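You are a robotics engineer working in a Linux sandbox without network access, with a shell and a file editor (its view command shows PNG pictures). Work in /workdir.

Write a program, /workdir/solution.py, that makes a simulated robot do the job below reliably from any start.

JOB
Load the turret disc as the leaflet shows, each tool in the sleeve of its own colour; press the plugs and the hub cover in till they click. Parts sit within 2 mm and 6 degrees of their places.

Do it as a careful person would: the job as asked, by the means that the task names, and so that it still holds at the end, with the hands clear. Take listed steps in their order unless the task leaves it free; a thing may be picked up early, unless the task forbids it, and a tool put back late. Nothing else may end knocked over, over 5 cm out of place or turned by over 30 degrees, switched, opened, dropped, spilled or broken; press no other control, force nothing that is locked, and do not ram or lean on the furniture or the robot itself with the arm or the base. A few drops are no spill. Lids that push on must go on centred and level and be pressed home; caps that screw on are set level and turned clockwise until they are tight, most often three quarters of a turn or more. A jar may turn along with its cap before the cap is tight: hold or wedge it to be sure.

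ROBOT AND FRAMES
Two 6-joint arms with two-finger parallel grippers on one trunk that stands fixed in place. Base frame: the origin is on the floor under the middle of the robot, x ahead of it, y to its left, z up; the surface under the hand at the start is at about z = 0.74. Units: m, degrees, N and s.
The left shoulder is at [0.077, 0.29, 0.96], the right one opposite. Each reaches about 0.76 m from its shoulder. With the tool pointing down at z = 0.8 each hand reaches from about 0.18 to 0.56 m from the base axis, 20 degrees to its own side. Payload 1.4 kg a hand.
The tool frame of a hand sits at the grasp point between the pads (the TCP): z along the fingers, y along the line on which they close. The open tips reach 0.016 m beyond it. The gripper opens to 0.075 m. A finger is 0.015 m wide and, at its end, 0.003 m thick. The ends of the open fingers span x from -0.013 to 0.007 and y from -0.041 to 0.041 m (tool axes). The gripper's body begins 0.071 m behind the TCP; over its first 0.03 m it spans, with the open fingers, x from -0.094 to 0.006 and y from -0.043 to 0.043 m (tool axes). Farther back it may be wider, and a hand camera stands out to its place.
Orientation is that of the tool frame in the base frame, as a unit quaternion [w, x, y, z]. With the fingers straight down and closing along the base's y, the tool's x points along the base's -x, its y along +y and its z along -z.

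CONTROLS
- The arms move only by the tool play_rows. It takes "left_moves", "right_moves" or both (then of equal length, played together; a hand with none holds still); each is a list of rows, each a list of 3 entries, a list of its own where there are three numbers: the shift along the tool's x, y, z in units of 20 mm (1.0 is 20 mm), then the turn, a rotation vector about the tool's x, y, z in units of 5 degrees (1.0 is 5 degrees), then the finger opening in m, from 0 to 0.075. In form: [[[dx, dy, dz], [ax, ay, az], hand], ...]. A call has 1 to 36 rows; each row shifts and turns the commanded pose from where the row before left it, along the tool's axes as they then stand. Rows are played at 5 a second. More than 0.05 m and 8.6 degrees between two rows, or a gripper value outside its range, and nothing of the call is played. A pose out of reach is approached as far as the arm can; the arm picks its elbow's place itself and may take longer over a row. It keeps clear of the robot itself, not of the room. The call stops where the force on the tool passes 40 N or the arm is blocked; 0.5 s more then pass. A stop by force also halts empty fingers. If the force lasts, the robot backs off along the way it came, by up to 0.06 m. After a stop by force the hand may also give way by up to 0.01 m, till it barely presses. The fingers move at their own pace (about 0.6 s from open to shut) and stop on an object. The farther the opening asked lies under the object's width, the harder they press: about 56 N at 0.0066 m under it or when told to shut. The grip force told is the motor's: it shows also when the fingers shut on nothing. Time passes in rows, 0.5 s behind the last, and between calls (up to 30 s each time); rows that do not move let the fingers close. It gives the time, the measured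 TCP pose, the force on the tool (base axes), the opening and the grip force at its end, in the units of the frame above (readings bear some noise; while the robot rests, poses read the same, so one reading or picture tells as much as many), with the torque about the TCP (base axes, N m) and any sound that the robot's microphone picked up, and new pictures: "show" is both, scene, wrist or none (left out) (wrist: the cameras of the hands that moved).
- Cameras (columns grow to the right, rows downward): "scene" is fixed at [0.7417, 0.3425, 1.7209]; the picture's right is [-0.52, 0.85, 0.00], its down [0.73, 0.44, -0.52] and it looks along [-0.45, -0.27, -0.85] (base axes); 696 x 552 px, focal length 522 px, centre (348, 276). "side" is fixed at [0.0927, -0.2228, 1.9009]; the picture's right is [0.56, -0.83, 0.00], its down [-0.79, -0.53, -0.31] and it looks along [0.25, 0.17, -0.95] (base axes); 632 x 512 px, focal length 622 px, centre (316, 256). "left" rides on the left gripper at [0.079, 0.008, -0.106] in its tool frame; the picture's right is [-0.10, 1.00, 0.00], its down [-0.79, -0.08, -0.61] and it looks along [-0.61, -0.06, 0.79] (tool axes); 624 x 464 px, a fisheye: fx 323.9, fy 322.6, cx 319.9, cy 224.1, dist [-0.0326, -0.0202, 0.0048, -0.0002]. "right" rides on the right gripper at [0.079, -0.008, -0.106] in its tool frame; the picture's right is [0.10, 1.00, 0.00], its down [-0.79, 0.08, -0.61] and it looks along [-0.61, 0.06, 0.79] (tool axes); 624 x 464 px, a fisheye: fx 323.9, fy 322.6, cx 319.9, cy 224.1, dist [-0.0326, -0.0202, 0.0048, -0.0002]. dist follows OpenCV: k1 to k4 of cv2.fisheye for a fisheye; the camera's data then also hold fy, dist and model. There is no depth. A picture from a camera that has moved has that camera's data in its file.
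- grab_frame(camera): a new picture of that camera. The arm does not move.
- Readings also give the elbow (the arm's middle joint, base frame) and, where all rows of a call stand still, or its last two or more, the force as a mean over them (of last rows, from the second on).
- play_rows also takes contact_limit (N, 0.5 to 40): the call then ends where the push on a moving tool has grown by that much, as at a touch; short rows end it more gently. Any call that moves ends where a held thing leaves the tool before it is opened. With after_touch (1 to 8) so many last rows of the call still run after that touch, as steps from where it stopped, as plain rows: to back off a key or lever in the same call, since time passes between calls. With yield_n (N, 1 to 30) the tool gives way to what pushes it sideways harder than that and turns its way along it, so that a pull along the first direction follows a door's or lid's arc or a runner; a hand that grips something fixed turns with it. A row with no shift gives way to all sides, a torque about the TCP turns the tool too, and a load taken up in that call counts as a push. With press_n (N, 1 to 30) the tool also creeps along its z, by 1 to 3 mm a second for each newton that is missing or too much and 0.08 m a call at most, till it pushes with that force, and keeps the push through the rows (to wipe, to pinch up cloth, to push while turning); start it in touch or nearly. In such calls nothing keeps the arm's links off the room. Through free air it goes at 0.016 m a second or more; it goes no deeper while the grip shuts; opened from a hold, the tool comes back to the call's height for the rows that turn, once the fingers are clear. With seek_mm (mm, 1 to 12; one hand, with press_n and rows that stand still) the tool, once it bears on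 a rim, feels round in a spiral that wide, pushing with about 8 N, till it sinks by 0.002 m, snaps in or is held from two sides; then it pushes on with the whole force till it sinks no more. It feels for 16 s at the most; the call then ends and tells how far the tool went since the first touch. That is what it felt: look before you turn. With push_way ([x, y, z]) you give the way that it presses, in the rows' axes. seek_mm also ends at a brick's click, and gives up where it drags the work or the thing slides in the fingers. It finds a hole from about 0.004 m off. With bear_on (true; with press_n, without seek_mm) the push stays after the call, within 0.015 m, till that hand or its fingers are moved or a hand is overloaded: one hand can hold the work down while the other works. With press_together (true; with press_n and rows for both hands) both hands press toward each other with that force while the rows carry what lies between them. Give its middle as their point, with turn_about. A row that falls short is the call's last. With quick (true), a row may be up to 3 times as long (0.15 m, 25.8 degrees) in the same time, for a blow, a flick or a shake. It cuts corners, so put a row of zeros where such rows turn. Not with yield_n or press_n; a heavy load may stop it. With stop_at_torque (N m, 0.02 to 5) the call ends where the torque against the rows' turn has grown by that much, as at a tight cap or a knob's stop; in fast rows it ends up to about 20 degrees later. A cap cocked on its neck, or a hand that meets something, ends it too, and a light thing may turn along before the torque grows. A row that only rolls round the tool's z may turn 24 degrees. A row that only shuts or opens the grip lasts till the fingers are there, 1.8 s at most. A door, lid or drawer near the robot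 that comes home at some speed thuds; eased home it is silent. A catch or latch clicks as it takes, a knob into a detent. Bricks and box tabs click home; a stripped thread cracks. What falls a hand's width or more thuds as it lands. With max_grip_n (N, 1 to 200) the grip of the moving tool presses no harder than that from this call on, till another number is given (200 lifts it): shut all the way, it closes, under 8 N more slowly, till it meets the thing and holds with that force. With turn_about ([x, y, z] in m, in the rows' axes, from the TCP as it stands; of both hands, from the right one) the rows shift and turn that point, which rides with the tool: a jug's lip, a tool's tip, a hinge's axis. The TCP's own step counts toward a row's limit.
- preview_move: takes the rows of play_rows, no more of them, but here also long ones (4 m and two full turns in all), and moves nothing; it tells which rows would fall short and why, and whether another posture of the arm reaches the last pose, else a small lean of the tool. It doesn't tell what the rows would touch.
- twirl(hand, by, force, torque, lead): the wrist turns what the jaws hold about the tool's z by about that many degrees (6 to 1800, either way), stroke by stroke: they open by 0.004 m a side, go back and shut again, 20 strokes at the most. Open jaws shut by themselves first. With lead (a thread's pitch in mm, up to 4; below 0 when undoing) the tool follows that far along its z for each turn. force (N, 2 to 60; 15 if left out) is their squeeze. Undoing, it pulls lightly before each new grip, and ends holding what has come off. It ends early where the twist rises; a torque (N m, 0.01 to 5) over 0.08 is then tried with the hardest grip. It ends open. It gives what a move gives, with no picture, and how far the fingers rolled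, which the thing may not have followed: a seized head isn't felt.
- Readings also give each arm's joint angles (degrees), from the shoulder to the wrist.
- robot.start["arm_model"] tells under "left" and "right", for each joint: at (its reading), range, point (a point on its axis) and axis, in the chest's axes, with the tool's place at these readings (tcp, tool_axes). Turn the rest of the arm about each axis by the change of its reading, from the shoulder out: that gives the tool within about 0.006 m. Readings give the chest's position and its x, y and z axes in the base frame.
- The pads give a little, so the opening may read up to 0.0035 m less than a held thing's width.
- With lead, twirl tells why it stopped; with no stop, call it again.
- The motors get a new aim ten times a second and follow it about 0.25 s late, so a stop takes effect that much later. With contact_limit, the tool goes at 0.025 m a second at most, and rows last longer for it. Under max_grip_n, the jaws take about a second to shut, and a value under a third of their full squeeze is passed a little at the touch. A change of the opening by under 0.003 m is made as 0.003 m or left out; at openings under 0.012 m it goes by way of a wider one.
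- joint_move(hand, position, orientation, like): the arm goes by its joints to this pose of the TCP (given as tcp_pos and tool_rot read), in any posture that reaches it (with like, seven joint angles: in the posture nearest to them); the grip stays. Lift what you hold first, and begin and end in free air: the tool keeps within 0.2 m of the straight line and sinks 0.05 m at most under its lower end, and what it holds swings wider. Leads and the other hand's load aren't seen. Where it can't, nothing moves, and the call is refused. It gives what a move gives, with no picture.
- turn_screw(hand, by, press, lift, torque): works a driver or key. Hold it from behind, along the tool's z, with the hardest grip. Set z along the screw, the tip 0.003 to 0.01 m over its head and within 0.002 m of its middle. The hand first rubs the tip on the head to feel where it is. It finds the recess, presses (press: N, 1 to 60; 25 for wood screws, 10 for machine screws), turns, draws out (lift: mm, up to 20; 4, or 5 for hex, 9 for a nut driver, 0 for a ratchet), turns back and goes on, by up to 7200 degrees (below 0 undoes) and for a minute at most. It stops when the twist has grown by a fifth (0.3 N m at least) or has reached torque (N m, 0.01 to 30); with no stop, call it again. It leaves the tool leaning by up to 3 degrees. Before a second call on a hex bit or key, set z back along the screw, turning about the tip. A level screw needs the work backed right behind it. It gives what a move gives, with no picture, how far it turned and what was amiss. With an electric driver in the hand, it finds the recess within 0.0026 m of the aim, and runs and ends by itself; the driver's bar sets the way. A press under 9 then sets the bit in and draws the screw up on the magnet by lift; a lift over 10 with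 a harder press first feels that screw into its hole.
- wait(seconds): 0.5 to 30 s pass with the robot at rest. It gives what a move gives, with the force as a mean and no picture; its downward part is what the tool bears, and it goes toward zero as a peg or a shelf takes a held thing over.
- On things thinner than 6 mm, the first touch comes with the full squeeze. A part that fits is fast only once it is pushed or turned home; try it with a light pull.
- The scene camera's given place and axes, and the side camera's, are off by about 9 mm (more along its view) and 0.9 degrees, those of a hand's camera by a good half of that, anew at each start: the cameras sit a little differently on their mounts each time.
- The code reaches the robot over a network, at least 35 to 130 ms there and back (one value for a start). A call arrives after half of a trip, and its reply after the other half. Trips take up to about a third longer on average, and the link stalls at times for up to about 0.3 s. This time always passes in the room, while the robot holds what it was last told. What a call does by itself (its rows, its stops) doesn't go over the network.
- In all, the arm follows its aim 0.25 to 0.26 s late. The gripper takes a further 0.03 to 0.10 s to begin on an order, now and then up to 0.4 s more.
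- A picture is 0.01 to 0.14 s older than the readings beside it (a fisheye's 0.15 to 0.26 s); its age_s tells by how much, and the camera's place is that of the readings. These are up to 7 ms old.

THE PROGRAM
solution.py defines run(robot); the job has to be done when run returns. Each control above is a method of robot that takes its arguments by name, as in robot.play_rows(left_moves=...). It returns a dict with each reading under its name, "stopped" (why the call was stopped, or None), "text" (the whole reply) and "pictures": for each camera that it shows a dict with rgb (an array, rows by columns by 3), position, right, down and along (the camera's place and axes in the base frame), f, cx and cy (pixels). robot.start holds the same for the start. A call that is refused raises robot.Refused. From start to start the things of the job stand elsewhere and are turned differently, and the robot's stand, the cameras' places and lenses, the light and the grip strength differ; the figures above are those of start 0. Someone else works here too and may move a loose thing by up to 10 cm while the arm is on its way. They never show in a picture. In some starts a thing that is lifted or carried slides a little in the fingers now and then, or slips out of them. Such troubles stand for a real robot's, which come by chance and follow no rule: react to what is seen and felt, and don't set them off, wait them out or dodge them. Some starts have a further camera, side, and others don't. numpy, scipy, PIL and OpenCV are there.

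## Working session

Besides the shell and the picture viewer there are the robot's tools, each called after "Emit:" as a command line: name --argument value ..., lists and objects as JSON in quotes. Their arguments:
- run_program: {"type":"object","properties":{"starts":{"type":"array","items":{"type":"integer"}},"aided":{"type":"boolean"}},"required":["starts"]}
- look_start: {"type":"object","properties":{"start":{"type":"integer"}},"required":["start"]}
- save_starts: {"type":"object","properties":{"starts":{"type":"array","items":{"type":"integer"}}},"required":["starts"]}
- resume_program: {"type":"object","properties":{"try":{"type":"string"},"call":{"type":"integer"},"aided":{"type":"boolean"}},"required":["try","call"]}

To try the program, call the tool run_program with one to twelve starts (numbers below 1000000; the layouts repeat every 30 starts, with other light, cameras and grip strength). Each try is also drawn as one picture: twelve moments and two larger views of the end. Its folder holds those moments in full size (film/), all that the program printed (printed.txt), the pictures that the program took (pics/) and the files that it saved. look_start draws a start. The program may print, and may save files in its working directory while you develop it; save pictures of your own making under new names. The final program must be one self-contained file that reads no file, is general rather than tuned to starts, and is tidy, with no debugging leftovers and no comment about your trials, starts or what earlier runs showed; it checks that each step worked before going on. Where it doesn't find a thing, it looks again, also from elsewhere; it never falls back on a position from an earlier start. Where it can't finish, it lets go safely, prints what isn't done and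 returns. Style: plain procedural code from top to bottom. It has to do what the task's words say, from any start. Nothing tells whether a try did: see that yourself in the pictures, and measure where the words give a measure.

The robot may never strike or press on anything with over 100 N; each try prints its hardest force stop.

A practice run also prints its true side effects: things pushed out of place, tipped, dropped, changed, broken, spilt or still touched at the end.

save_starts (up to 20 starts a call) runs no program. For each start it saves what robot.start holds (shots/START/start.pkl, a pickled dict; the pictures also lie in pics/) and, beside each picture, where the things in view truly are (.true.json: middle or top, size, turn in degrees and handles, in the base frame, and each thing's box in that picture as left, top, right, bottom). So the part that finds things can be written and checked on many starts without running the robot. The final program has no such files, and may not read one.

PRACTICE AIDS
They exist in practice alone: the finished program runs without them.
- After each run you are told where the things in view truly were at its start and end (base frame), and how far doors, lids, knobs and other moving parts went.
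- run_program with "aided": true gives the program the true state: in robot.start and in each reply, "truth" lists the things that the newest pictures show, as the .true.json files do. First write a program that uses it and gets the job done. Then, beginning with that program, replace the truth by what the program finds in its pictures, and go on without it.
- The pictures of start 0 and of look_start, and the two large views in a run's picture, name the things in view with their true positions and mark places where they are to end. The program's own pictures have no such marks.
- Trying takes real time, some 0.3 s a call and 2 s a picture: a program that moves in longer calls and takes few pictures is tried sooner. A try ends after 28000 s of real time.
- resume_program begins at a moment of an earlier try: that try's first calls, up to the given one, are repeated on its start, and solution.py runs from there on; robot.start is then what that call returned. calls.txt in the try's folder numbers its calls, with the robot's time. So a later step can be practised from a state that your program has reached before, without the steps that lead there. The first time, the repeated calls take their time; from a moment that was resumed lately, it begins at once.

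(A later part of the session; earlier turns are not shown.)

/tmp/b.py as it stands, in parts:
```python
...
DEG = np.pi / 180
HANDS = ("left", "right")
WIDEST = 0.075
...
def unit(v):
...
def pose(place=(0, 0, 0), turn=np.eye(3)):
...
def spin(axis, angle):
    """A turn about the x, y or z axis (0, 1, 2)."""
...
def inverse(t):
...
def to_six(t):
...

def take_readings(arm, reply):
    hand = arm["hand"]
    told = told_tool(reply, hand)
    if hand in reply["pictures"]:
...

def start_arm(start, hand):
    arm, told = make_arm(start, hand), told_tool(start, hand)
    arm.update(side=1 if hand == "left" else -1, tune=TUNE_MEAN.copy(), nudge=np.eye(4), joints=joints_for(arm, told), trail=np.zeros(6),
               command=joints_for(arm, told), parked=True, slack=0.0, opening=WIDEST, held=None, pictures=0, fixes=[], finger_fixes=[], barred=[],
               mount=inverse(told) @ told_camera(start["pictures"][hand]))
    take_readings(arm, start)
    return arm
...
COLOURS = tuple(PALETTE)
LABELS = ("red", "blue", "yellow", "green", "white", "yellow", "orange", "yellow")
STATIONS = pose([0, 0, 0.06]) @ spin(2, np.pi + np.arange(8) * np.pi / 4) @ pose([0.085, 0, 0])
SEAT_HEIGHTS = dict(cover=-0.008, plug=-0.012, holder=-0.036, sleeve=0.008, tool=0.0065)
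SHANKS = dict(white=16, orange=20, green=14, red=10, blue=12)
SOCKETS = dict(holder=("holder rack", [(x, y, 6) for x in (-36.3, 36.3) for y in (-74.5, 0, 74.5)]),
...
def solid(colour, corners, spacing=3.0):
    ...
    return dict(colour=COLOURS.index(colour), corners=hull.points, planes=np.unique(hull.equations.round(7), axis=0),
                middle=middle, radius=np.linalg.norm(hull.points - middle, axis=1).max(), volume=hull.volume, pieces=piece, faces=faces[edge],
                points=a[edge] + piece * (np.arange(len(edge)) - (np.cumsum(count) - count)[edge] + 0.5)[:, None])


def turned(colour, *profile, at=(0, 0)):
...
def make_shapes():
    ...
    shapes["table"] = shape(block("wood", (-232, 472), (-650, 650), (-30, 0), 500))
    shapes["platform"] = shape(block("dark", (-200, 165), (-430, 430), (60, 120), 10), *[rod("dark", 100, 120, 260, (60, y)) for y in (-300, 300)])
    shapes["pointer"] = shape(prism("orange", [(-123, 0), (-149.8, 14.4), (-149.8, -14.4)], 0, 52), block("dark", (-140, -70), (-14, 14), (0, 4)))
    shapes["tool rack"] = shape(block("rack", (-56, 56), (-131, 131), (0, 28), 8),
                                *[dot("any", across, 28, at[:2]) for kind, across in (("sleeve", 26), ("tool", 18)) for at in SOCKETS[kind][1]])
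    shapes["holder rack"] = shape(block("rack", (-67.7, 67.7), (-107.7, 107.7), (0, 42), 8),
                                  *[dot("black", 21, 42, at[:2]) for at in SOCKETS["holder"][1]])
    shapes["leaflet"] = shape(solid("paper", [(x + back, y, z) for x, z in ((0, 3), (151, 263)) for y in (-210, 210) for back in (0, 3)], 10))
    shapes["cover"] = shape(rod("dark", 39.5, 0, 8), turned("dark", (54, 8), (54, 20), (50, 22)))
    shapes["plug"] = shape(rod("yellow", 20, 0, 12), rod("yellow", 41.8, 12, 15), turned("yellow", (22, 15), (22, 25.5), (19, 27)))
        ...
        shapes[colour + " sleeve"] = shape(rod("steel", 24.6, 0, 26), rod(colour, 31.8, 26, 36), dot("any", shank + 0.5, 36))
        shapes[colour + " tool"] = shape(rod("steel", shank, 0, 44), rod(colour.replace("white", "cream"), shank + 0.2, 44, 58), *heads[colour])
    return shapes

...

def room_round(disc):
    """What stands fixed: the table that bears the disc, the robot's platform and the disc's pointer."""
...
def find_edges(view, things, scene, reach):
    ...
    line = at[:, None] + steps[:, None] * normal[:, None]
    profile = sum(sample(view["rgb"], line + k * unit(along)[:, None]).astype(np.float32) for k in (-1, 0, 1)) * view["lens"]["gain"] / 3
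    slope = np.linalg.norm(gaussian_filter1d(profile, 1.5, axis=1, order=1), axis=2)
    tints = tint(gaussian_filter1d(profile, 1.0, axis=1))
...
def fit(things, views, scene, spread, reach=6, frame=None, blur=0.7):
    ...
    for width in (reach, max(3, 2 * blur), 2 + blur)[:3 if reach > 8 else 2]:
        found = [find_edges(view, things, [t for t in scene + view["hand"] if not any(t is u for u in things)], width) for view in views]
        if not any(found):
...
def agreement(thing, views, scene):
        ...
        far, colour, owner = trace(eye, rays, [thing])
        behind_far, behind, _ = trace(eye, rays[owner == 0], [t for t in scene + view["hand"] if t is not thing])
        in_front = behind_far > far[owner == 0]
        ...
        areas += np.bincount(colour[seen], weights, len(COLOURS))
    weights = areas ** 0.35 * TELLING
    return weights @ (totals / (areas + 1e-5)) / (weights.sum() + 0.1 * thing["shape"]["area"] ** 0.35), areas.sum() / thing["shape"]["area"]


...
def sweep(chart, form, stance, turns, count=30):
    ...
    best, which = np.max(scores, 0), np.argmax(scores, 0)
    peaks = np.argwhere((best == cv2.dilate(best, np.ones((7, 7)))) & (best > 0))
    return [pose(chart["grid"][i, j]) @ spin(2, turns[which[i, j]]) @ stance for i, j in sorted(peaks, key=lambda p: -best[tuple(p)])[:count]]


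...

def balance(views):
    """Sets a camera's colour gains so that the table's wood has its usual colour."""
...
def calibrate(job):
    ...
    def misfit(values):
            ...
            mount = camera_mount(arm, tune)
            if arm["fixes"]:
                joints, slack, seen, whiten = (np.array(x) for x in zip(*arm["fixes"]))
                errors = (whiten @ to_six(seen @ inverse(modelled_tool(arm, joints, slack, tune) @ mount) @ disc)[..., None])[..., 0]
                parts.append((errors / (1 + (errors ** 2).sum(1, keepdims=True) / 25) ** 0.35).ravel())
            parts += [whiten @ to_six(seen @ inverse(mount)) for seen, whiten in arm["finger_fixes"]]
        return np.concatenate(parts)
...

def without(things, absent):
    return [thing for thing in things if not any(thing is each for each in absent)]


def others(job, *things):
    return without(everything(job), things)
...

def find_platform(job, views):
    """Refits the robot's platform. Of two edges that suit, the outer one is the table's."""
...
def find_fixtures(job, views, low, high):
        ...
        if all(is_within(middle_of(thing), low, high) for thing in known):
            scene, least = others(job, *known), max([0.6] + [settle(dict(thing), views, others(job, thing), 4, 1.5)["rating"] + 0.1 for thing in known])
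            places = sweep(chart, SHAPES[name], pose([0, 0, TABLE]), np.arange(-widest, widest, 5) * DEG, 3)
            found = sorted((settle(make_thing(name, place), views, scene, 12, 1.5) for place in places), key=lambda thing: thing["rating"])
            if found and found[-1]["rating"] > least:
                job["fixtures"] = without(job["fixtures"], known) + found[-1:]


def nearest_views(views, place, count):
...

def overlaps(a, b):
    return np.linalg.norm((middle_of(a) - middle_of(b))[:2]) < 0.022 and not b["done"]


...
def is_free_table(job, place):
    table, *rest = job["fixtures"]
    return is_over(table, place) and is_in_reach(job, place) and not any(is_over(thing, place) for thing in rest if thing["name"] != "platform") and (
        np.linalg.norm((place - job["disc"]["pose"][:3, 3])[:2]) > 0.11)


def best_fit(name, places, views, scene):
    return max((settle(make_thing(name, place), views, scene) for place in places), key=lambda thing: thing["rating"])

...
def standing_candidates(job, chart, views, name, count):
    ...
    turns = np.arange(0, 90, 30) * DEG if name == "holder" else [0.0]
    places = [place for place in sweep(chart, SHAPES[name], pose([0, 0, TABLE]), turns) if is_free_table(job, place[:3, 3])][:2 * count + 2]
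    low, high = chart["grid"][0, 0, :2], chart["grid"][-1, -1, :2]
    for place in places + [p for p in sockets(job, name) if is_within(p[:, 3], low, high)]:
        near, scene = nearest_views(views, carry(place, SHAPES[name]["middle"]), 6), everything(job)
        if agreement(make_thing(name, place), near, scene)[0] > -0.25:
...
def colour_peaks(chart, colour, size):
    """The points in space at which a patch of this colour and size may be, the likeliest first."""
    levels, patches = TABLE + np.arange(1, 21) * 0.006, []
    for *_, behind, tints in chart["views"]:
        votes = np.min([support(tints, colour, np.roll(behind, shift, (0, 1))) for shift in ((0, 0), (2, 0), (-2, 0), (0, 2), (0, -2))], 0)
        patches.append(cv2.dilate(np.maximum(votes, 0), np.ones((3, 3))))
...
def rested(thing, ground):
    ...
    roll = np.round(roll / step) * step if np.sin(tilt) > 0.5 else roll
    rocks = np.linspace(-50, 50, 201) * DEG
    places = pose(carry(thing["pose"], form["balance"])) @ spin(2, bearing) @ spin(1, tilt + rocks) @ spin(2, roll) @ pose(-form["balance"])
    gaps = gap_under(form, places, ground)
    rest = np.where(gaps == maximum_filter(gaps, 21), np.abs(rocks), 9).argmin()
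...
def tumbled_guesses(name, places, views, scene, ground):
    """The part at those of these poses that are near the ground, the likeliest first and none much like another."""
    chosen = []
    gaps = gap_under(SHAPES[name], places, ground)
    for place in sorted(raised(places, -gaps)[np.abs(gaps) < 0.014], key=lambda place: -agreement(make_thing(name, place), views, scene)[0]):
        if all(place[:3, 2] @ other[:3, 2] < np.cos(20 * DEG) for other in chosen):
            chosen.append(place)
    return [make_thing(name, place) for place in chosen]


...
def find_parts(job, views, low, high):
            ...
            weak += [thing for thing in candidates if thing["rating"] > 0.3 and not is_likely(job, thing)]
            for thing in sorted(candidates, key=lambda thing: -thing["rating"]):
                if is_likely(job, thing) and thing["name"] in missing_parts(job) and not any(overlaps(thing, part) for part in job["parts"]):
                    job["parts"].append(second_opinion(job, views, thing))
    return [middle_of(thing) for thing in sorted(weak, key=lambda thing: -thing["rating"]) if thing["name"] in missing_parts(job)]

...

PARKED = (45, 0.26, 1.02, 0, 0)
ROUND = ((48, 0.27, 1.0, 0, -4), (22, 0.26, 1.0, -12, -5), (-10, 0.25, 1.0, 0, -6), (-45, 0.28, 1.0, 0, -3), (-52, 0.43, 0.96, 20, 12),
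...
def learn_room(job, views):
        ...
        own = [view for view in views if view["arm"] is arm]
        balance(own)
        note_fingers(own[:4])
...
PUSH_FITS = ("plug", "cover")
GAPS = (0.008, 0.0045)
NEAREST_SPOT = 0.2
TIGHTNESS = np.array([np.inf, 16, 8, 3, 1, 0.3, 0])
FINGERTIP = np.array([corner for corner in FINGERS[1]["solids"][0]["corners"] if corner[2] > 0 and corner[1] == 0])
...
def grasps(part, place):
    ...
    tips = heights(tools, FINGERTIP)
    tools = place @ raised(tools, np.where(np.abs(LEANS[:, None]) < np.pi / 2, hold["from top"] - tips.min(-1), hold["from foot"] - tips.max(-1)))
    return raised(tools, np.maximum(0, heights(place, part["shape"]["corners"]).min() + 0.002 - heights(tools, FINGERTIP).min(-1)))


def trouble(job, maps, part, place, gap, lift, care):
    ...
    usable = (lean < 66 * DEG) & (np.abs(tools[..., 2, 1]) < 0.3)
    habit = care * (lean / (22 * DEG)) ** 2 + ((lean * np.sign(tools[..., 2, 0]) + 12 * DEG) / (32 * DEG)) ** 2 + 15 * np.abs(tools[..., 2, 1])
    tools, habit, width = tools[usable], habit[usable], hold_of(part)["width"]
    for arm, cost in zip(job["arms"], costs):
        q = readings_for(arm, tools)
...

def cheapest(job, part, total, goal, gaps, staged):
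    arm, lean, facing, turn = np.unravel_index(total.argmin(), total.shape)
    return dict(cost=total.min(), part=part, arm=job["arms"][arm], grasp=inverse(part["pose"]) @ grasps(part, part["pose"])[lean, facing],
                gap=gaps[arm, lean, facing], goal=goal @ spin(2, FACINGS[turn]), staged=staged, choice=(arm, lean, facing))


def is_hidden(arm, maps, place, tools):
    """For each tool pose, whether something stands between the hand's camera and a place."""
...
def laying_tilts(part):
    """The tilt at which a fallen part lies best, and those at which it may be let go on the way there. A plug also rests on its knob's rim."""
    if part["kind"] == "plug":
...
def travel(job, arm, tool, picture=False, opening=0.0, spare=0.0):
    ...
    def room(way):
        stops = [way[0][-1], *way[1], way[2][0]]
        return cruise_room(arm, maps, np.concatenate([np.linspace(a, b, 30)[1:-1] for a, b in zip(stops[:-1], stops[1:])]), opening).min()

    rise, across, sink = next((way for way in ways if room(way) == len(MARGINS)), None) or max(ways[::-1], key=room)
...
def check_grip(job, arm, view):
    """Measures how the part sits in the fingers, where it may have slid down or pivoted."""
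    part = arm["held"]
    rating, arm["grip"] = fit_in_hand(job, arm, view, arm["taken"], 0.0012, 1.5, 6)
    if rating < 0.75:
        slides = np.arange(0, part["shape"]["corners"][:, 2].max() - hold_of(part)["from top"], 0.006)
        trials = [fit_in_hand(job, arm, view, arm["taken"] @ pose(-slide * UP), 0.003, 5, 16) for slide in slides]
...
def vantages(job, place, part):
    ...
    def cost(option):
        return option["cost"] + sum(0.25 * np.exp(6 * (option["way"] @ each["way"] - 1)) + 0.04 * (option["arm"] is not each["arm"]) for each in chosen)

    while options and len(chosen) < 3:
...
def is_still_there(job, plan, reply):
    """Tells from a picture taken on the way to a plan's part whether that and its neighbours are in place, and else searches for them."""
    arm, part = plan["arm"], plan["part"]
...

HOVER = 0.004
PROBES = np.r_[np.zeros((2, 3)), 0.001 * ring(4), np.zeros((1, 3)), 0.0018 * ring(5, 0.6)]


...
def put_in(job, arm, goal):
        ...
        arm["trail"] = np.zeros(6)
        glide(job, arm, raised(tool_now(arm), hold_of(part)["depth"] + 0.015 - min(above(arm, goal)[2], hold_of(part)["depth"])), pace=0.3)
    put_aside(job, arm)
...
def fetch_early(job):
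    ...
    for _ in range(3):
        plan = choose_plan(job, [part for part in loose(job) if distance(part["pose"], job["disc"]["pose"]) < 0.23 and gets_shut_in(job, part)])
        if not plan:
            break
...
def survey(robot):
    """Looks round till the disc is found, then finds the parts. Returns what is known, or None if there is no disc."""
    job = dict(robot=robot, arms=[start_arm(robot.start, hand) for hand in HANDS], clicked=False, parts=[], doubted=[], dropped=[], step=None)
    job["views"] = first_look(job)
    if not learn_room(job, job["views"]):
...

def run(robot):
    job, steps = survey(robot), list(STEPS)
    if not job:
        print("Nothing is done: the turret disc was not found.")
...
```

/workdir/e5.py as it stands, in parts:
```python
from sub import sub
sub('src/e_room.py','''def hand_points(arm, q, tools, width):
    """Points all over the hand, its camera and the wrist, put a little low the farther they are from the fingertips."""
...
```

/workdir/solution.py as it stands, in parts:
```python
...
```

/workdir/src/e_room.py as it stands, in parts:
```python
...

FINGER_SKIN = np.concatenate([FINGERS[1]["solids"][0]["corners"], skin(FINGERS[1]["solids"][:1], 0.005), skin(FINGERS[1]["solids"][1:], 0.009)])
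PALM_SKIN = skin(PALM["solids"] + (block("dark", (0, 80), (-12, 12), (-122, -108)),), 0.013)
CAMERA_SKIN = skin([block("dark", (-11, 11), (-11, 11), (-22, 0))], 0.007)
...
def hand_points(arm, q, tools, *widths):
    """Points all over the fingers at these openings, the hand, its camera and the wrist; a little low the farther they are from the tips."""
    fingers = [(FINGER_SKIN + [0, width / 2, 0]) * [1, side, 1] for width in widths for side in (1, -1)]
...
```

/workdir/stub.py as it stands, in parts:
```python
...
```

```bash
cd /workdir && python - <<'E'
from sub import sub
sub('b','''    arm.update(side=1 if hand == "left" else -1, tune=TUNE_MEAN.copy(), nudge=np.eye(4), joints=joints_for(arm, told), trail=np.zeros(6),
               command=joints_for(arm, told), parked=True, slack=0.0, opening=WIDEST, held=None, pictures=0, fixes=[], finger_fixes=[], barred=[],
               mount=inverse(told) @ told_camera(start["pictures"][hand]))
''','''    arm.update(joints=joints_for(arm, told), command=joints_for(arm, told), trail=np.zeros(6), slack=0.0, opening=WIDEST)
    arm.update(tune=TUNE_MEAN.copy(), nudge=np.eye(4), mount=inverse(told) @ told_camera(start["pictures"][hand]), pictures=0)
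    arm.update(side=1 if hand == "left" else -1, parked=True, held=None, barred=[])
''')
sub('b','''def start_arm(start, hand):
''','''def start_arm(start, hand):
    """An arm with all that is kept track of about it."""
''')
sub('b','''def take_readings(arm, reply):
''','''def take_readings(arm, reply):
    """Updates an arm's joint readings. A picture's camera place has more digits than the tool's pose, so it is preferred."""
''')
sub('c','''                middle=middle, radius=np.linalg.norm(hull.points - middle, axis=1).max(), volume=hull.volume, pieces=piece, faces=faces[edge],
                points=a[edge] + piece * (np.arange(len(edge)) - (np.cumsum(count) - count)[edge] + 0.5)[:, None])
''','''                middle=middle, radius=np.linalg.norm(hull.points - middle, axis=1).max(), volume=hull.volume,
                points=a[edge] + piece * (np.arange(len(edge)) - (np.cumsum(count) - count)[edge] + 0.5)[:, None],
                pieces=piece, faces=faces[edge])
''')
sub('c','''(60, 120), 10), *[rod("dark", 100, 120, 260, (60, y)) for y in (-300, 300)])''','''(60, 120), 10),
                               *[rod("dark", 100, 120, 260, (60, y)) for y in (-300, 300)])''')
sub('c','''0, 52), block("dark", (-140, -70), (-14, 14), (0, 4)))''','''0, 52),
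                              block("dark", (-140, -70), (-14, 14), (0, 4)))''')
sub('c','''                                *[dot("any", across, 28, at[:2]) for kind, across in (("sleeve", 26), ("tool", 18)) for at in SOCKETS[kind][1]])
''','''                                *[dot("any", 26, 28, at[:2]) for at in SOCKETS["sleeve"][1]],
                                *[dot("any", 18, 28, at[:2]) for at in SOCKETS["tool"][1]])
''')
sub('c','''    shapes["leaflet"] = shape(solid("paper", [(x + back, y, z) for x, z in ((0, 3), (151, 263)) for y in (-210, 210) for back in (0, 3)], 10))
''','''    sheet = [(x + back, y, z) for x, z in ((0, 3), (151, 263)) for y in (-210, 210) for back in (0, 3)]
    shapes["leaflet"] = shape(solid("paper", sheet, 10))
''')
sub('c','''        shapes[colour + " tool"] = shape(rod("steel", shank, 0, 44), rod(colour.replace("white", "cream"), shank + 0.2, 44, 58), *heads[colour])
''','''        band = rod("cream" if colour == "white" else colour, shank + 0.2, 44, 58)
        shapes[colour + " tool"] = shape(rod("steel", shank, 0, 44), band, *heads[colour])
''')
sub('d','''    profile = sum(sample(view["rgb"], line + k * unit(along)[:, None]).astype(np.float32) for k in (-1, 0, 1)) * view["lens"]["gain"] / 3
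''','''    profiles = [sample(view["rgb"], line + k * unit(along)[:, None]).astype(np.float32) for k in (-1, 0, 1)]
    profile = sum(profiles) * view["lens"]["gain"] / 3
''')
sub('d','''[t for t in scene + view["hand"] if not any(t is u for u in things)]''','''without(scene + view["hand"], things)''')
sub('d','''[t for t in scene + view["hand"] if t is not thing]''','''without(scene + view["hand"], [thing])''')
sub('f','''def without(things, absent):
    return [thing for thing in things if not any(thing is each for each in absent)]


''','')
sub('c','''def room_round(disc):''','''def without(things, absent):
    return [thing for thing in things if not any(thing is each for each in absent)]


def room_round(disc):''')
sub('d','''    weights = areas ** 0.35 * TELLING
    return weights @ (totals / (areas + 1e-5)) / (weights.sum() + 0.1 * thing["shape"]["area"] ** 0.35), areas.sum() / thing["shape"]["area"]
''','''    weights, whole = areas ** 0.35 * TELLING, thing["shape"]["area"]
    return weights @ (totals / (areas + 1e-5)) / (weights.sum() + 0.1 * whole ** 0.35), areas.sum() / whole
''')
sub('d','''    peaks = np.argwhere((best == cv2.dilate(best, np.ones((7, 7)))) & (best > 0))
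    return [pose(chart["grid"][i, j]) @ spin(2, turns[which[i, j]]) @ stance for i, j in sorted(peaks, key=lambda p: -best[tuple(p)])[:count]]
''','''    peaks = sorted(np.argwhere((best == cv2.dilate(best, np.ones((7, 7)))) & (best > 0)), key=lambda peak: -best[tuple(peak)])
    return [pose(chart["grid"][i, j]) @ spin(2, turns[which[i, j]]) @ stance for i, j in peaks[:count]]
''')
sub('src/e_room.py','''["corners"], skin(FINGERS[1]["solids"][:1], 0.005), skin(''','''["corners"], skin(FINGERS[1]["solids"][:1], 0.005),
                              skin(''')
sub('src/e_room.py','''    """Points all over the fingers at these openings, the hand, its camera and the wrist; a little low the farther they are from the tips."""''','''    """Points all over the fingers at these openings, the hand, its camera and the wrist; taken lower, the farther from the tips."""''')
sub('f','''            scene, least = others(job, *known), max([0.6] + [settle(dict(thing), views, others(job, thing), 4, 1.5)["rating"] + 0.1 for thing in known])
            places = sweep(chart, SHAPES[name], pose([0, 0, TABLE]), np.arange(-widest, widest, 5) * DEG, 3)
            found = sorted((settle(make_thing(name, place), views, scene, 12, 1.5) for place in places), key=lambda thing: thing["rating"])
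            if found and found[-1]["rating"] > least:
                note("  fixture", name, mm(found[-1]["pose"][:3, 3]), "%.2f > %.2f" % (found[-1]["rating"], least)) if known else 0  #dev
                job["fixtures"] = without(job["fixtures"], known) + found[-1:]
''','''            scene = others(job, *known)
            least = max([0.6] + [settle(dict(thing), views, scene, 4, 1.5)["rating"] + 0.1 for thing in known])
            places = sweep(chart, SHAPES[name], pose([0, 0, TABLE]), np.arange(-widest, widest, 5) * DEG, 3)
            found = best_first(settle(make_thing(name, place), views, scene, 12, 1.5) for place in places)
            if found and found[0]["rating"] > least:
                note("  fixture", name, mm(found[0]["pose"][:3, 3]), "%.2f > %.2f" % (found[0]["rating"], least)) if known else 0  #dev
                job["fixtures"] = without(job["fixtures"], known) + found[:1]
''')
sub('f','''def find_platform(job, views):''','''def best_first(things):
    return sorted(things, key=lambda thing: -thing["rating"])


def find_platform(job, views):''')
sub('f','''    return max((settle(make_thing(name, place), views, scene) for place in places), key=lambda thing: thing["rating"])''','''    return best_first(settle(make_thing(name, place), views, scene) for place in places)[0]''')
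sub('f','''    table, *rest = job["fixtures"]
    return is_over(table, place) and is_in_reach(job, place) and not any(is_over(thing, place) for thing in rest if thing["name"] != "platform") and (
        np.linalg.norm((place - job["disc"]["pose"][:3, 3])[:2]) > 0.11)
''','''    table, _, *standing = job["fixtures"]
    taken = any(is_over(thing, place) for thing in standing) or distance(pose(place), job["disc"]["pose"]) < 0.11
    return is_over(table, place) and is_in_reach(job, place) and not taken
''')
sub('f','''    places = [place for place in sweep(chart, SHAPES[name], pose([0, 0, TABLE]), turns) if is_free_table(job, place[:3, 3])][:2 * count + 2]
    low, high = chart["grid"][0, 0, :2], chart["grid"][-1, -1, :2]
    for place in places + [p for p in sockets(job, name) if is_within(p[:, 3], low, high)]:
''','''    places = [place for place in sweep(chart, SHAPES[name], pose([0, 0, TABLE]), turns) if is_free_table(job, place[:3, 3])]
    low, high = chart["grid"][0, 0, :2], chart["grid"][-1, -1, :2]
    for place in places[:2 * count + 2] + [socket for socket in sockets(job, name) if is_within(socket[:, 3], low, high)]:
''')
sub('f','''    levels, patches = TABLE + np.arange(1, 21) * 0.006, []
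''','''    levels, shifts, patches = TABLE + np.arange(1, 21) * 0.006, ((0, 0), (2, 0), (-2, 0), (0, 2), (0, -2)), []
''')
sub('f','''for shift in ((0, 0), (2, 0), (-2, 0), (0, 2), (0, -2))], 0)''','''for shift in shifts], 0)''')
sub('f','''    rocks = np.linspace(-50, 50, 201) * DEG
    places = pose(carry(thing["pose"], form["balance"])) @ spin(2, bearing) @ spin(1, tilt + rocks) @ spin(2, roll) @ pose(-form["balance"])
''','''    rocks, balance = np.linspace(-50, 50, 201) * DEG, form["balance"]
    places = pose(carry(thing["pose"], balance)) @ spin(2, bearing) @ spin(1, tilt + rocks) @ spin(2, roll) @ pose(-balance)
''')
sub('src/e_calib.py','def balance(views):','def balance_colours(views):')
sub('g','balance(own)','balance_colours(own)')
sub('f','''    chosen = []
    gaps = gap_under(SHAPES[name], places, ground)
    for place in sorted(raised(places, -gaps)[np.abs(gaps) < 0.014], key=lambda place: -agreement(make_thing(name, place), views, scene)[0]):
        if all(place[:3, 2] @ other[:3, 2] < np.cos(20 * DEG) for other in chosen):
            chosen.append(place)
    return [make_thing(name, place) for place in chosen]
''','''    gaps, chosen = gap_under(SHAPES[name], places, ground), []
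    guesses = [make_thing(name, place) for place in raised(places, -gaps)[np.abs(gaps) < 0.014]]
    for guess in sorted(guesses, key=lambda guess: -agreement(guess, views, scene)[0]):
        if all(guess["pose"][:3, 2] @ other["pose"][:3, 2] < np.cos(20 * DEG) for other in chosen):
            chosen.append(guess)
    return chosen
''')
sub('f','''def overlaps(a, b):
    return np.linalg.norm((middle_of(a) - middle_of(b))[:2]) < 0.022 and not b["done"]
''','''def is_known(job, thing):
    """Whether a loose part has been found at this thing's place already."""
    return any(np.linalg.norm((middle_of(thing) - middle_of(part))[:2]) < 0.022 for part in loose(job))
''')
sub('f','''            for thing in sorted(candidates, key=lambda thing: -thing["rating"]):
                if is_likely(job, thing) and thing["name"] in missing_parts(job) and not any(overlaps(thing, part) for part in job["parts"]):
''','''            for thing in best_first(candidates):
                if is_likely(job, thing) and thing["name"] in missing_parts(job) and not is_known(job, thing):
''')
sub('f','''for thing in sorted(weak, key=lambda thing: -thing["rating"]) if''','''for thing in best_first(weak) if''')
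sub('h','''    tools = place @ raised(tools, np.where(np.abs(LEANS[:, None]) < np.pi / 2, hold["from top"] - tips.min(-1), hold["from foot"] - tips.max(-1)))
    return raised(tools, np.maximum(0, heights(place, part["shape"]["corners"]).min() + 0.002 - heights(tools, FINGERTIP).min(-1)))
''','''    from_top = np.abs(LEANS[:, None]) < np.pi / 2
    tools = place @ raised(tools, np.where(from_top, hold["from top"] - tips.min(-1), hold["from foot"] - tips.max(-1)))
    lowest = heights(place, part["shape"]["corners"]).min() + 0.002
    return raised(tools, np.maximum(0, lowest - heights(tools, FINGERTIP).min(-1)))
''')
sub('h','''    habit = care * (lean / (22 * DEG)) ** 2 + ((lean * np.sign(tools[..., 2, 0]) + 12 * DEG) / (32 * DEG)) ** 2 + 15 * np.abs(tools[..., 2, 1])
''','''    habit = care * (lean / (22 * DEG)) ** 2 + ((lean * np.sign(tools[..., 2, 0]) + 12 * DEG) / (32 * DEG)) ** 2
    habit += 15 * np.abs(tools[..., 2, 1])
''')
sub('h','''def cheapest(job, part, total, goal, gaps, staged):
    arm, lean, facing, turn = np.unravel_index(total.argmin(), total.shape)
    return dict(cost=total.min(), part=part, arm=job["arms"][arm], grasp=inverse(part["pose"]) @ grasps(part, part["pose"])[lean, facing],
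                gap=gaps[arm, lean, facing], goal=goal @ spin(2, FACINGS[turn]), staged=staged, choice=(arm, lean, facing))
''','''def cheapest(job, part, total, goal, gaps, staged):
    """The plan with the least of these costs. A staged plan ends on the table, any other in the part's seat."""
    arm, lean, facing, turn = np.unravel_index(total.argmin(), total.shape)
    grasp = inverse(part["pose"]) @ grasps(part, part["pose"])[lean, facing]
    return dict(cost=total.min(), part=part, arm=job["arms"][arm], grasp=grasp, gap=gaps[arm, lean, facing],
                goal=goal @ spin(2, FACINGS[turn]), staged=staged, choice=(arm, lean, facing))
''')
sub('h','''    """The tilt at which a fallen part lies best, and those at which it may be let go on the way there. A plug also rests on its knob's rim."""''','''    """The tilt at which a fallen part lies best, and those at which it may be let go. A plug also rests on its knob's rim."""''')
sub('i','''        return cruise_room(arm, maps, np.concatenate([np.linspace(a, b, 30)[1:-1] for a, b in zip(stops[:-1], stops[1:])]), opening).min()
''','''        between = np.concatenate([np.linspace(a, b, 30)[1:-1] for a, b in zip(stops[:-1], stops[1:])])
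        return cruise_room(arm, maps, between, opening).min()
''')
sub('j','''        return option["cost"] + sum(0.25 * np.exp(6 * (option["way"] @ each["way"] - 1)) + 0.04 * (option["arm"] is not each["arm"]) for each in chosen)
''','''        sameness = sum(np.exp(6 * (option["way"] @ each["way"] - 1)) for each in chosen)
        return option["cost"] + 0.25 * sameness + 0.04 * sum(option["arm"] is not each["arm"] for each in chosen)
''')
sub('k','''    """Tells from a picture taken on the way to a plan's part whether that and its neighbours are in place, and else searches for them."""''','''    """Tells from a picture taken on the way whether a plan's part and its neighbours are in place; else searches for them."""''')
sub('k','''    part = arm["held"]
    for _ in range(2):
        bring(job, arm, raised(goal, hold_of(part)["depth"] + HOVER))
''','''    part, depth = arm["held"], hold_of(arm["held"])["depth"]
    for _ in range(2):
        bring(job, arm, raised(goal, depth + HOVER))
''')
sub('k','''hold_of(part)["depth"] + 0.015 - min(above(arm, goal)[2], hold_of(part)["depth"])), pace=0.3)''','''0.015 + max(0, depth - above(arm, goal)[2])), pace=0.3)''')
sub('l','''        plan = choose_plan(job, [part for part in loose(job) if distance(part["pose"], job["disc"]["pose"]) < 0.23 and gets_shut_in(job, part)])
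''','''        near = [part for part in loose(job) if distance(part["pose"], job["disc"]["pose"]) < 0.23]
        plan = choose_plan(job, [part for part in near if gets_shut_in(job, part)])
''')
sub('l','''    job = dict(robot=robot, arms=[start_arm(robot.start, hand) for hand in HANDS], clicked=False, parts=[], doubted=[], dropped=[], step=None)
''','''    arms = [start_arm(robot.start, hand) for hand in HANDS]
    job = dict(robot=robot, arms=arms, parts=[], doubted=[], dropped=[], step=None, clicked=False)
''')
sub('l','''def run(robot):
''','''def run(robot):
    """Takes the leaflet's steps in order. A part that fails gets a second turn, and no step begins before the last is whole."""
''')
E
./build.sh /tmp/b.py; awk 'length>130' /tmp/b.py
```

```text
2035 /tmp/b.py
    return dict(hand=hand, base=np.array([*points[0][:2], points[1][2]]), links=links * [1, 0, 1], limits=limits, commands=commands)
    masses = (((at[2] + at[3]) / 2, 1.0, 2), (at[3], 0.5, 3), (at[4], 0.4, 4), ((frames[5] @ [-0.044, 0, -0.1, 1])[..., :3], 0.7, 5))
        reply = job["robot"].play_rows(**rows_along(arm, batch, arm["opening"]), show="wrist" if picture and not len(path) else "none")
        job["clicked"] |= any(line.startswith("heard") and ("snap" in line or "click" in line) for line in reply["text"].split("\n"))
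               white=(165, 162, 156, 0.6, 0.025, 0.28), orange=(155, 78, 29, 0.25, 0.07, 0.4), yellow=(155, 127, 28, 0.22, 0.04, 0.4),
        *[block(colour, (x - 8.6, x + 9.3), (y - 8.4, y + 8.4), (59.5, 60.9)) for colour, (x, y) in zip(LABELS, places * 47 / 85)],
    shapes["plug"] = shape(rod("yellow", 20, 0, 12), rod("yellow", 41.8, 12, 15), turned("yellow", (22, 15), (22, 25.5), (19, 27)))
    return rays @ offsets.T > np.where((offsets ** 2).sum(-1) > radii ** 2, np.sqrt(np.abs((offsets ** 2).sum(-1) - radii ** 2)), -9)
    return valid[np.clip(at[..., 1], 0, valid.shape[0] - 1).astype(int), np.clip(at[..., 0], 0, valid.shape[1] - 1).astype(int)] > 0
TINTS = np.concatenate([tint(np.array(list(PALETTE.values()))[:, :3]), np.array(list(PALETTE.values()))[:, 3:].T]).astype(np.float32)
    """For pieces of the things' visible outlines: the place, the way across in pixels per m, a weight, and the edges seen near by."""
    return points[keep], (across * scale)[keep], weights, np.take_along_axis(offsets, best, 1), np.take_along_axis(scores, best, 1)
            step = np.linalg.solve(weighted @ rows + prior, weighted @ ((near * offsets).sum(1) / (near.sum(1) + 1e-9)) - prior @ moved)
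            moved = cv2.warpAffine(values, np.array([[1, 0, -y / chart["cell"]], [0, 1, -x / chart["cell"]]]), size, borderValue=-0.3)
                errors = (whiten @ to_six(seen @ inverse(modelled_tool(arm, joints, slack, tune) @ mount) @ disc)[..., None])[..., 0]
    """Points all over the fingers at these openings, the hand, its camera and the wrist; taken lower, the farther from the tips."""
                          for tilt, count in ((0, 1), (22, 8), (45, 14), (67, 20), (87, 30), (110, 20), (135, 14), (158, 8), (180, 1))])
    for stances, point, count in ((TUMBLES, anchor, 9), (TUMBLES, form["middle"], 9), (ON_CHAMFER, anchor, 3))[:2 + (name == "holder")]:
            trials += [(settle(make_thing(name, place), near, scene), doubt) for place, doubt in zip(rested(thing, ground), (0.1, 0))]
ROUND = ((48, 0.27, 1.0, 0, -4), (22, 0.26, 1.0, -12, -5), (-10, 0.25, 1.0, 0, -6), (-45, 0.28, 1.0, 0, -3), (-52, 0.43, 0.96, 20, 12),
SECOND_ROUND = tuple((azimuth, 0.3, height, 0, lean) for height, lean in ((0.98, 0), (1.05, 15)) for azimuth in (-55, -40, -25, -10))
    """By arm, lean and facing, how awkward it is to hold the part at this place with the fingers so far open and to rise from there."""
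    free = (maps[..., 0] < TABLE + 0.001) & is_over(table, places) & (carry(inverse(platform["pose"]), places)[..., 0] > NEAREST_SPOT)
    return not np.isnan(path).any() and f" {len(path)} (row" not in job["robot"].preview_move(**rows_along(arm, path, opening))["text"]
        if count and missing_parts(job) and all(np.linalg.norm((view["aim"] - place)[:2]) > 0.04 for view in views if "aim" in view):
```

```bash
cd /workdir && python - <<'E'
from sub import sub
sub('src/e_calib.py','''            if arm["fixes"]:
                joints, slack, seen, whiten = (np.array(x) for x in zip(*arm["fixes"]))
                errors = (whiten @ to_six(seen @ inverse(modelled_tool(arm, joints, slack, tune) @ mount) @ disc)[..., None])[..., 0]
                parts.append((errors / (1 + (errors ** 2).sum(1, keepdims=True) / 25) ** 0.35).ravel())
''','''            joints, slack, seen, whiten = (np.array(x) for x in zip(*arm["fixes"]))
            errors = (whiten @ to_six(seen @ inverse(modelled_tool(arm, joints, slack, tune) @ mount) @ disc)[..., None])[..., 0]
            parts.append((errors / (1 + (errors ** 2).sum(1, keepdims=True) / 25) ** 0.35).ravel())
''')
sub('b','''        reply = job["robot"].play_rows(**rows_along(arm, batch, arm["opening"]), show="wrist" if picture and not len(path) else "none")
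''','''        show = "wrist" if picture and not len(path) else "none"
        reply = job["robot"].play_rows(**rows_along(arm, batch, arm["opening"]), show=show)
''')
sub('b','''        job["clicked"] |= any(line.startswith("heard") and ("snap" in line or "click" in line) for line in reply["text"].split("\\n"))
''','''        sounds = [line for line in reply["text"].split("\\n") if line.startswith("heard")]
        job["clicked"] |= any("snap" in sound or "click" in sound for sound in sounds)
''')
sub('i','''    return not np.isnan(path).any() and f" {len(path)} (row" not in job["robot"].preview_move(**rows_along(arm, path, opening))["text"]
''','''    last_row_short = f" {len(path)} (row"
    return not np.isnan(path).any() and last_row_short not in job["robot"].preview_move(**rows_along(arm, path, opening))["text"]
''')
sub('g','''PARKED = (45,''','''# Tool poses about an arm's foot: azimuth, radius, height, turn and lean.
PARKED = (45,''')
sub('c','''LABELS = (''','''# The colours of the disc's stations, counterclockwise from the pointer. Yellow ones take plugs.
LABELS = (''')
sub('c','''SEAT_HEIGHTS =''','''# The kinds of part in the leaflet's order, and how high a seated one's foot is over the disc's face (m).
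SEAT_HEIGHTS =''')
sub('c','''SHANKS = dict''','''# The tools by the colour of their bands, with the widths of their shanks; and where the racks have sockets.
SHANKS = dict''')
sub('h','''GAPS = (0.008, 0.0045)
NEAREST_SPOT = 0.2
TIGHTNESS =''','''# The room left between each open finger and the part, where there is space and where there is little.
GAPS = (0.008, 0.0045)
NEAREST_SPOT = 0.2
# The cost of a pose by how many of the margins it keeps.
TIGHTNESS =''')
sub('k','''HOVER = 0.004
PROBES =''','''HOVER = 0.004
# The offsets from a bore's middle at which a part is dipped, one after another.
PROBES =''')
E
cat > src/head.txt <<'E'
"""Loads the turret disc as the leaflet shows: hub cover, plugs, holders, sleeves, tools.

The hands' cameras look round, and solid models of the things are fitted to the pictures. The disc serves as the
reference by which the arms' errors are learnt. Each part is then seen again, taken, measured in the fingers, dipped
into its bore, slid home or pressed till it clicks, and measured in its seat. A part that has been moved or has
slipped is searched for; one that has fallen over is stood up, and one that is out of reach is first shoved nearer.

All that is known is kept in plain dicts:
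  job    the robot, both arms, the disc, the fixtures and the parts
  arm    its model, its readings and command, its learnt errors, the part that it holds and the grip on that
  thing  a name, a shape and a pose in the base frame
  view   a picture with the pose of its camera and of the hand in it
  plan   an arm, a part, a grasp in the part's axes and a goal
"""
E
./build.sh /tmp/b.py && export OMP_NUM_THREADS=1 OPENBLAS_NUM_THREADS=1 && cat rp.py | head -20 && cat lib.py | head -12 && time python -c "
from rp import *
import dev
r=dev.Replay('035_start133',0,30); dev.drive(r)" | tail -15; ./lg.sh 035_start133 0 30 xx | tail -15
```

```text
2058 /tmp/b.py
"""python rp.py run step [stopcall] : replays a logged run from a checkpoint"""
from dev import *
import dev
def rp(run,k,stop=10**9,upto=99,n0=0,quiet=False,drops=0):
    import importlib
    STATE['views']=[]; saved=(lib.do_step,lib.survey); out=sys.stdout
    if quiet: sys.stdout=open('/dev/null','w')
    drive(Replay(run,n0,stop),resume=('/workdir/runs/%s/ck%02d.pkl'%(run,k),k) if k>=0 else None,upto=upto,drops=drops)
    lib.do_step,lib.survey=saved; sys.stdout=out
    return STATE['views']
if __name__=='__main__': rp(sys.argv[1],*map(int,sys.argv[2:]))
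import sys,glob,json,pickle,time
sys.path.insert(0,'/workdir')
from rb import load, Log, extra
from plot import grid, panel
for _f in sorted(glob.glob('/workdir/'+__import__('os').environ.get('SRC','src')+'/[a-z]_*.py')): exec(compile(open(_f).read(),_f,'exec'))
np.set_printoptions(precision=3,suppress=True,linewidth=200)
TNAME={'tool holder':'holder','spotting drill':'red tool','twist drill':'blue tool','reamer':'green tool','countersink':'white tool','bar stop':'orange tool','blanking plug':'plug'}
def truth(s):
    out=[]
    for t in json.load(open('/workdir/shots/%d/pics/000_scene.true.json'%(s%30)))['things']:
        n=TNAME.get(t['name'],t['name'].replace(' reducing',''))
        out.append(dict(make_thing(n,pose([*t['centre'][:2],t['foot_top_z'][0]])@spin(2,t['yaw']*DEG)),tilt=t['tilt']))
  22 platform (16.6 -6.3) 0.65
  22 missing []
  22 STEP 0 cover None sim 54 real 23 cpu 24
  24 PLAN cover None right c0.5 lean2 j456 -63,3,46>-26,2,-4 gap8 at (252.4 -382.3 739.9)
  24 travel right 1 0 1 6
  25   observe (-0.7 -0.1 -1.0) [0.1 -0.0 0.2] 0.68 363
  25   confirm cover (-0.2 -0.2 -0.0) 0.82 0.85
  26   observe (-0.1 1.0 2.6) [-0.0 0.1 0.0] 0.71 287
  26   confirm cover (-0.0 -0.0 -0.0) 0.84 0.84
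  28   down (-0.1 0.8 0.3)
  29   shut (-0.3 0.2 0.1) width 52.5
  30 travel right 8 0 1 6
  30 END sim 94 real 25 cpu 26
 22 platform (16.6 -6.3) 0.65
 22 missing []
 22 STEP 0 cover None sim 54 real 192 cpu 27
 24 PLAN cover None right c0.5 lean2 j456 -63,3,46>-26,2,-4 gap8 at (252.4 -382.3 739.9)
 24 travel right 1 0 1 6
 25 observe (-0.7 -0.1 -1.0) [0.1 -0.0 0.2] 0.68 363
 25 confirm cover (-0.2 -0.2 -0.0) 0.82 0.85 seen 0.94
 26 observe (-0.1 1.0 2.6) [-0.0 0.1 0.0] 0.71 287
 26 confirm cover (-0.0 -0.0 -0.0) 0.84 0.84 seen 0.87
 28 down (-0.1 0.8 0.3)
 29 shut (-0.3 0.2 0.1) width 52.5
 30 travel right 8 0 1 6
The turret disc is loaded.
real	0m25.921s
user	0m25.608s
sys	0m0.260s
```

```bash
cd /workdir && cp -r src v/src_036 && cp stub.py solution.py
```

```text
(no output)
```

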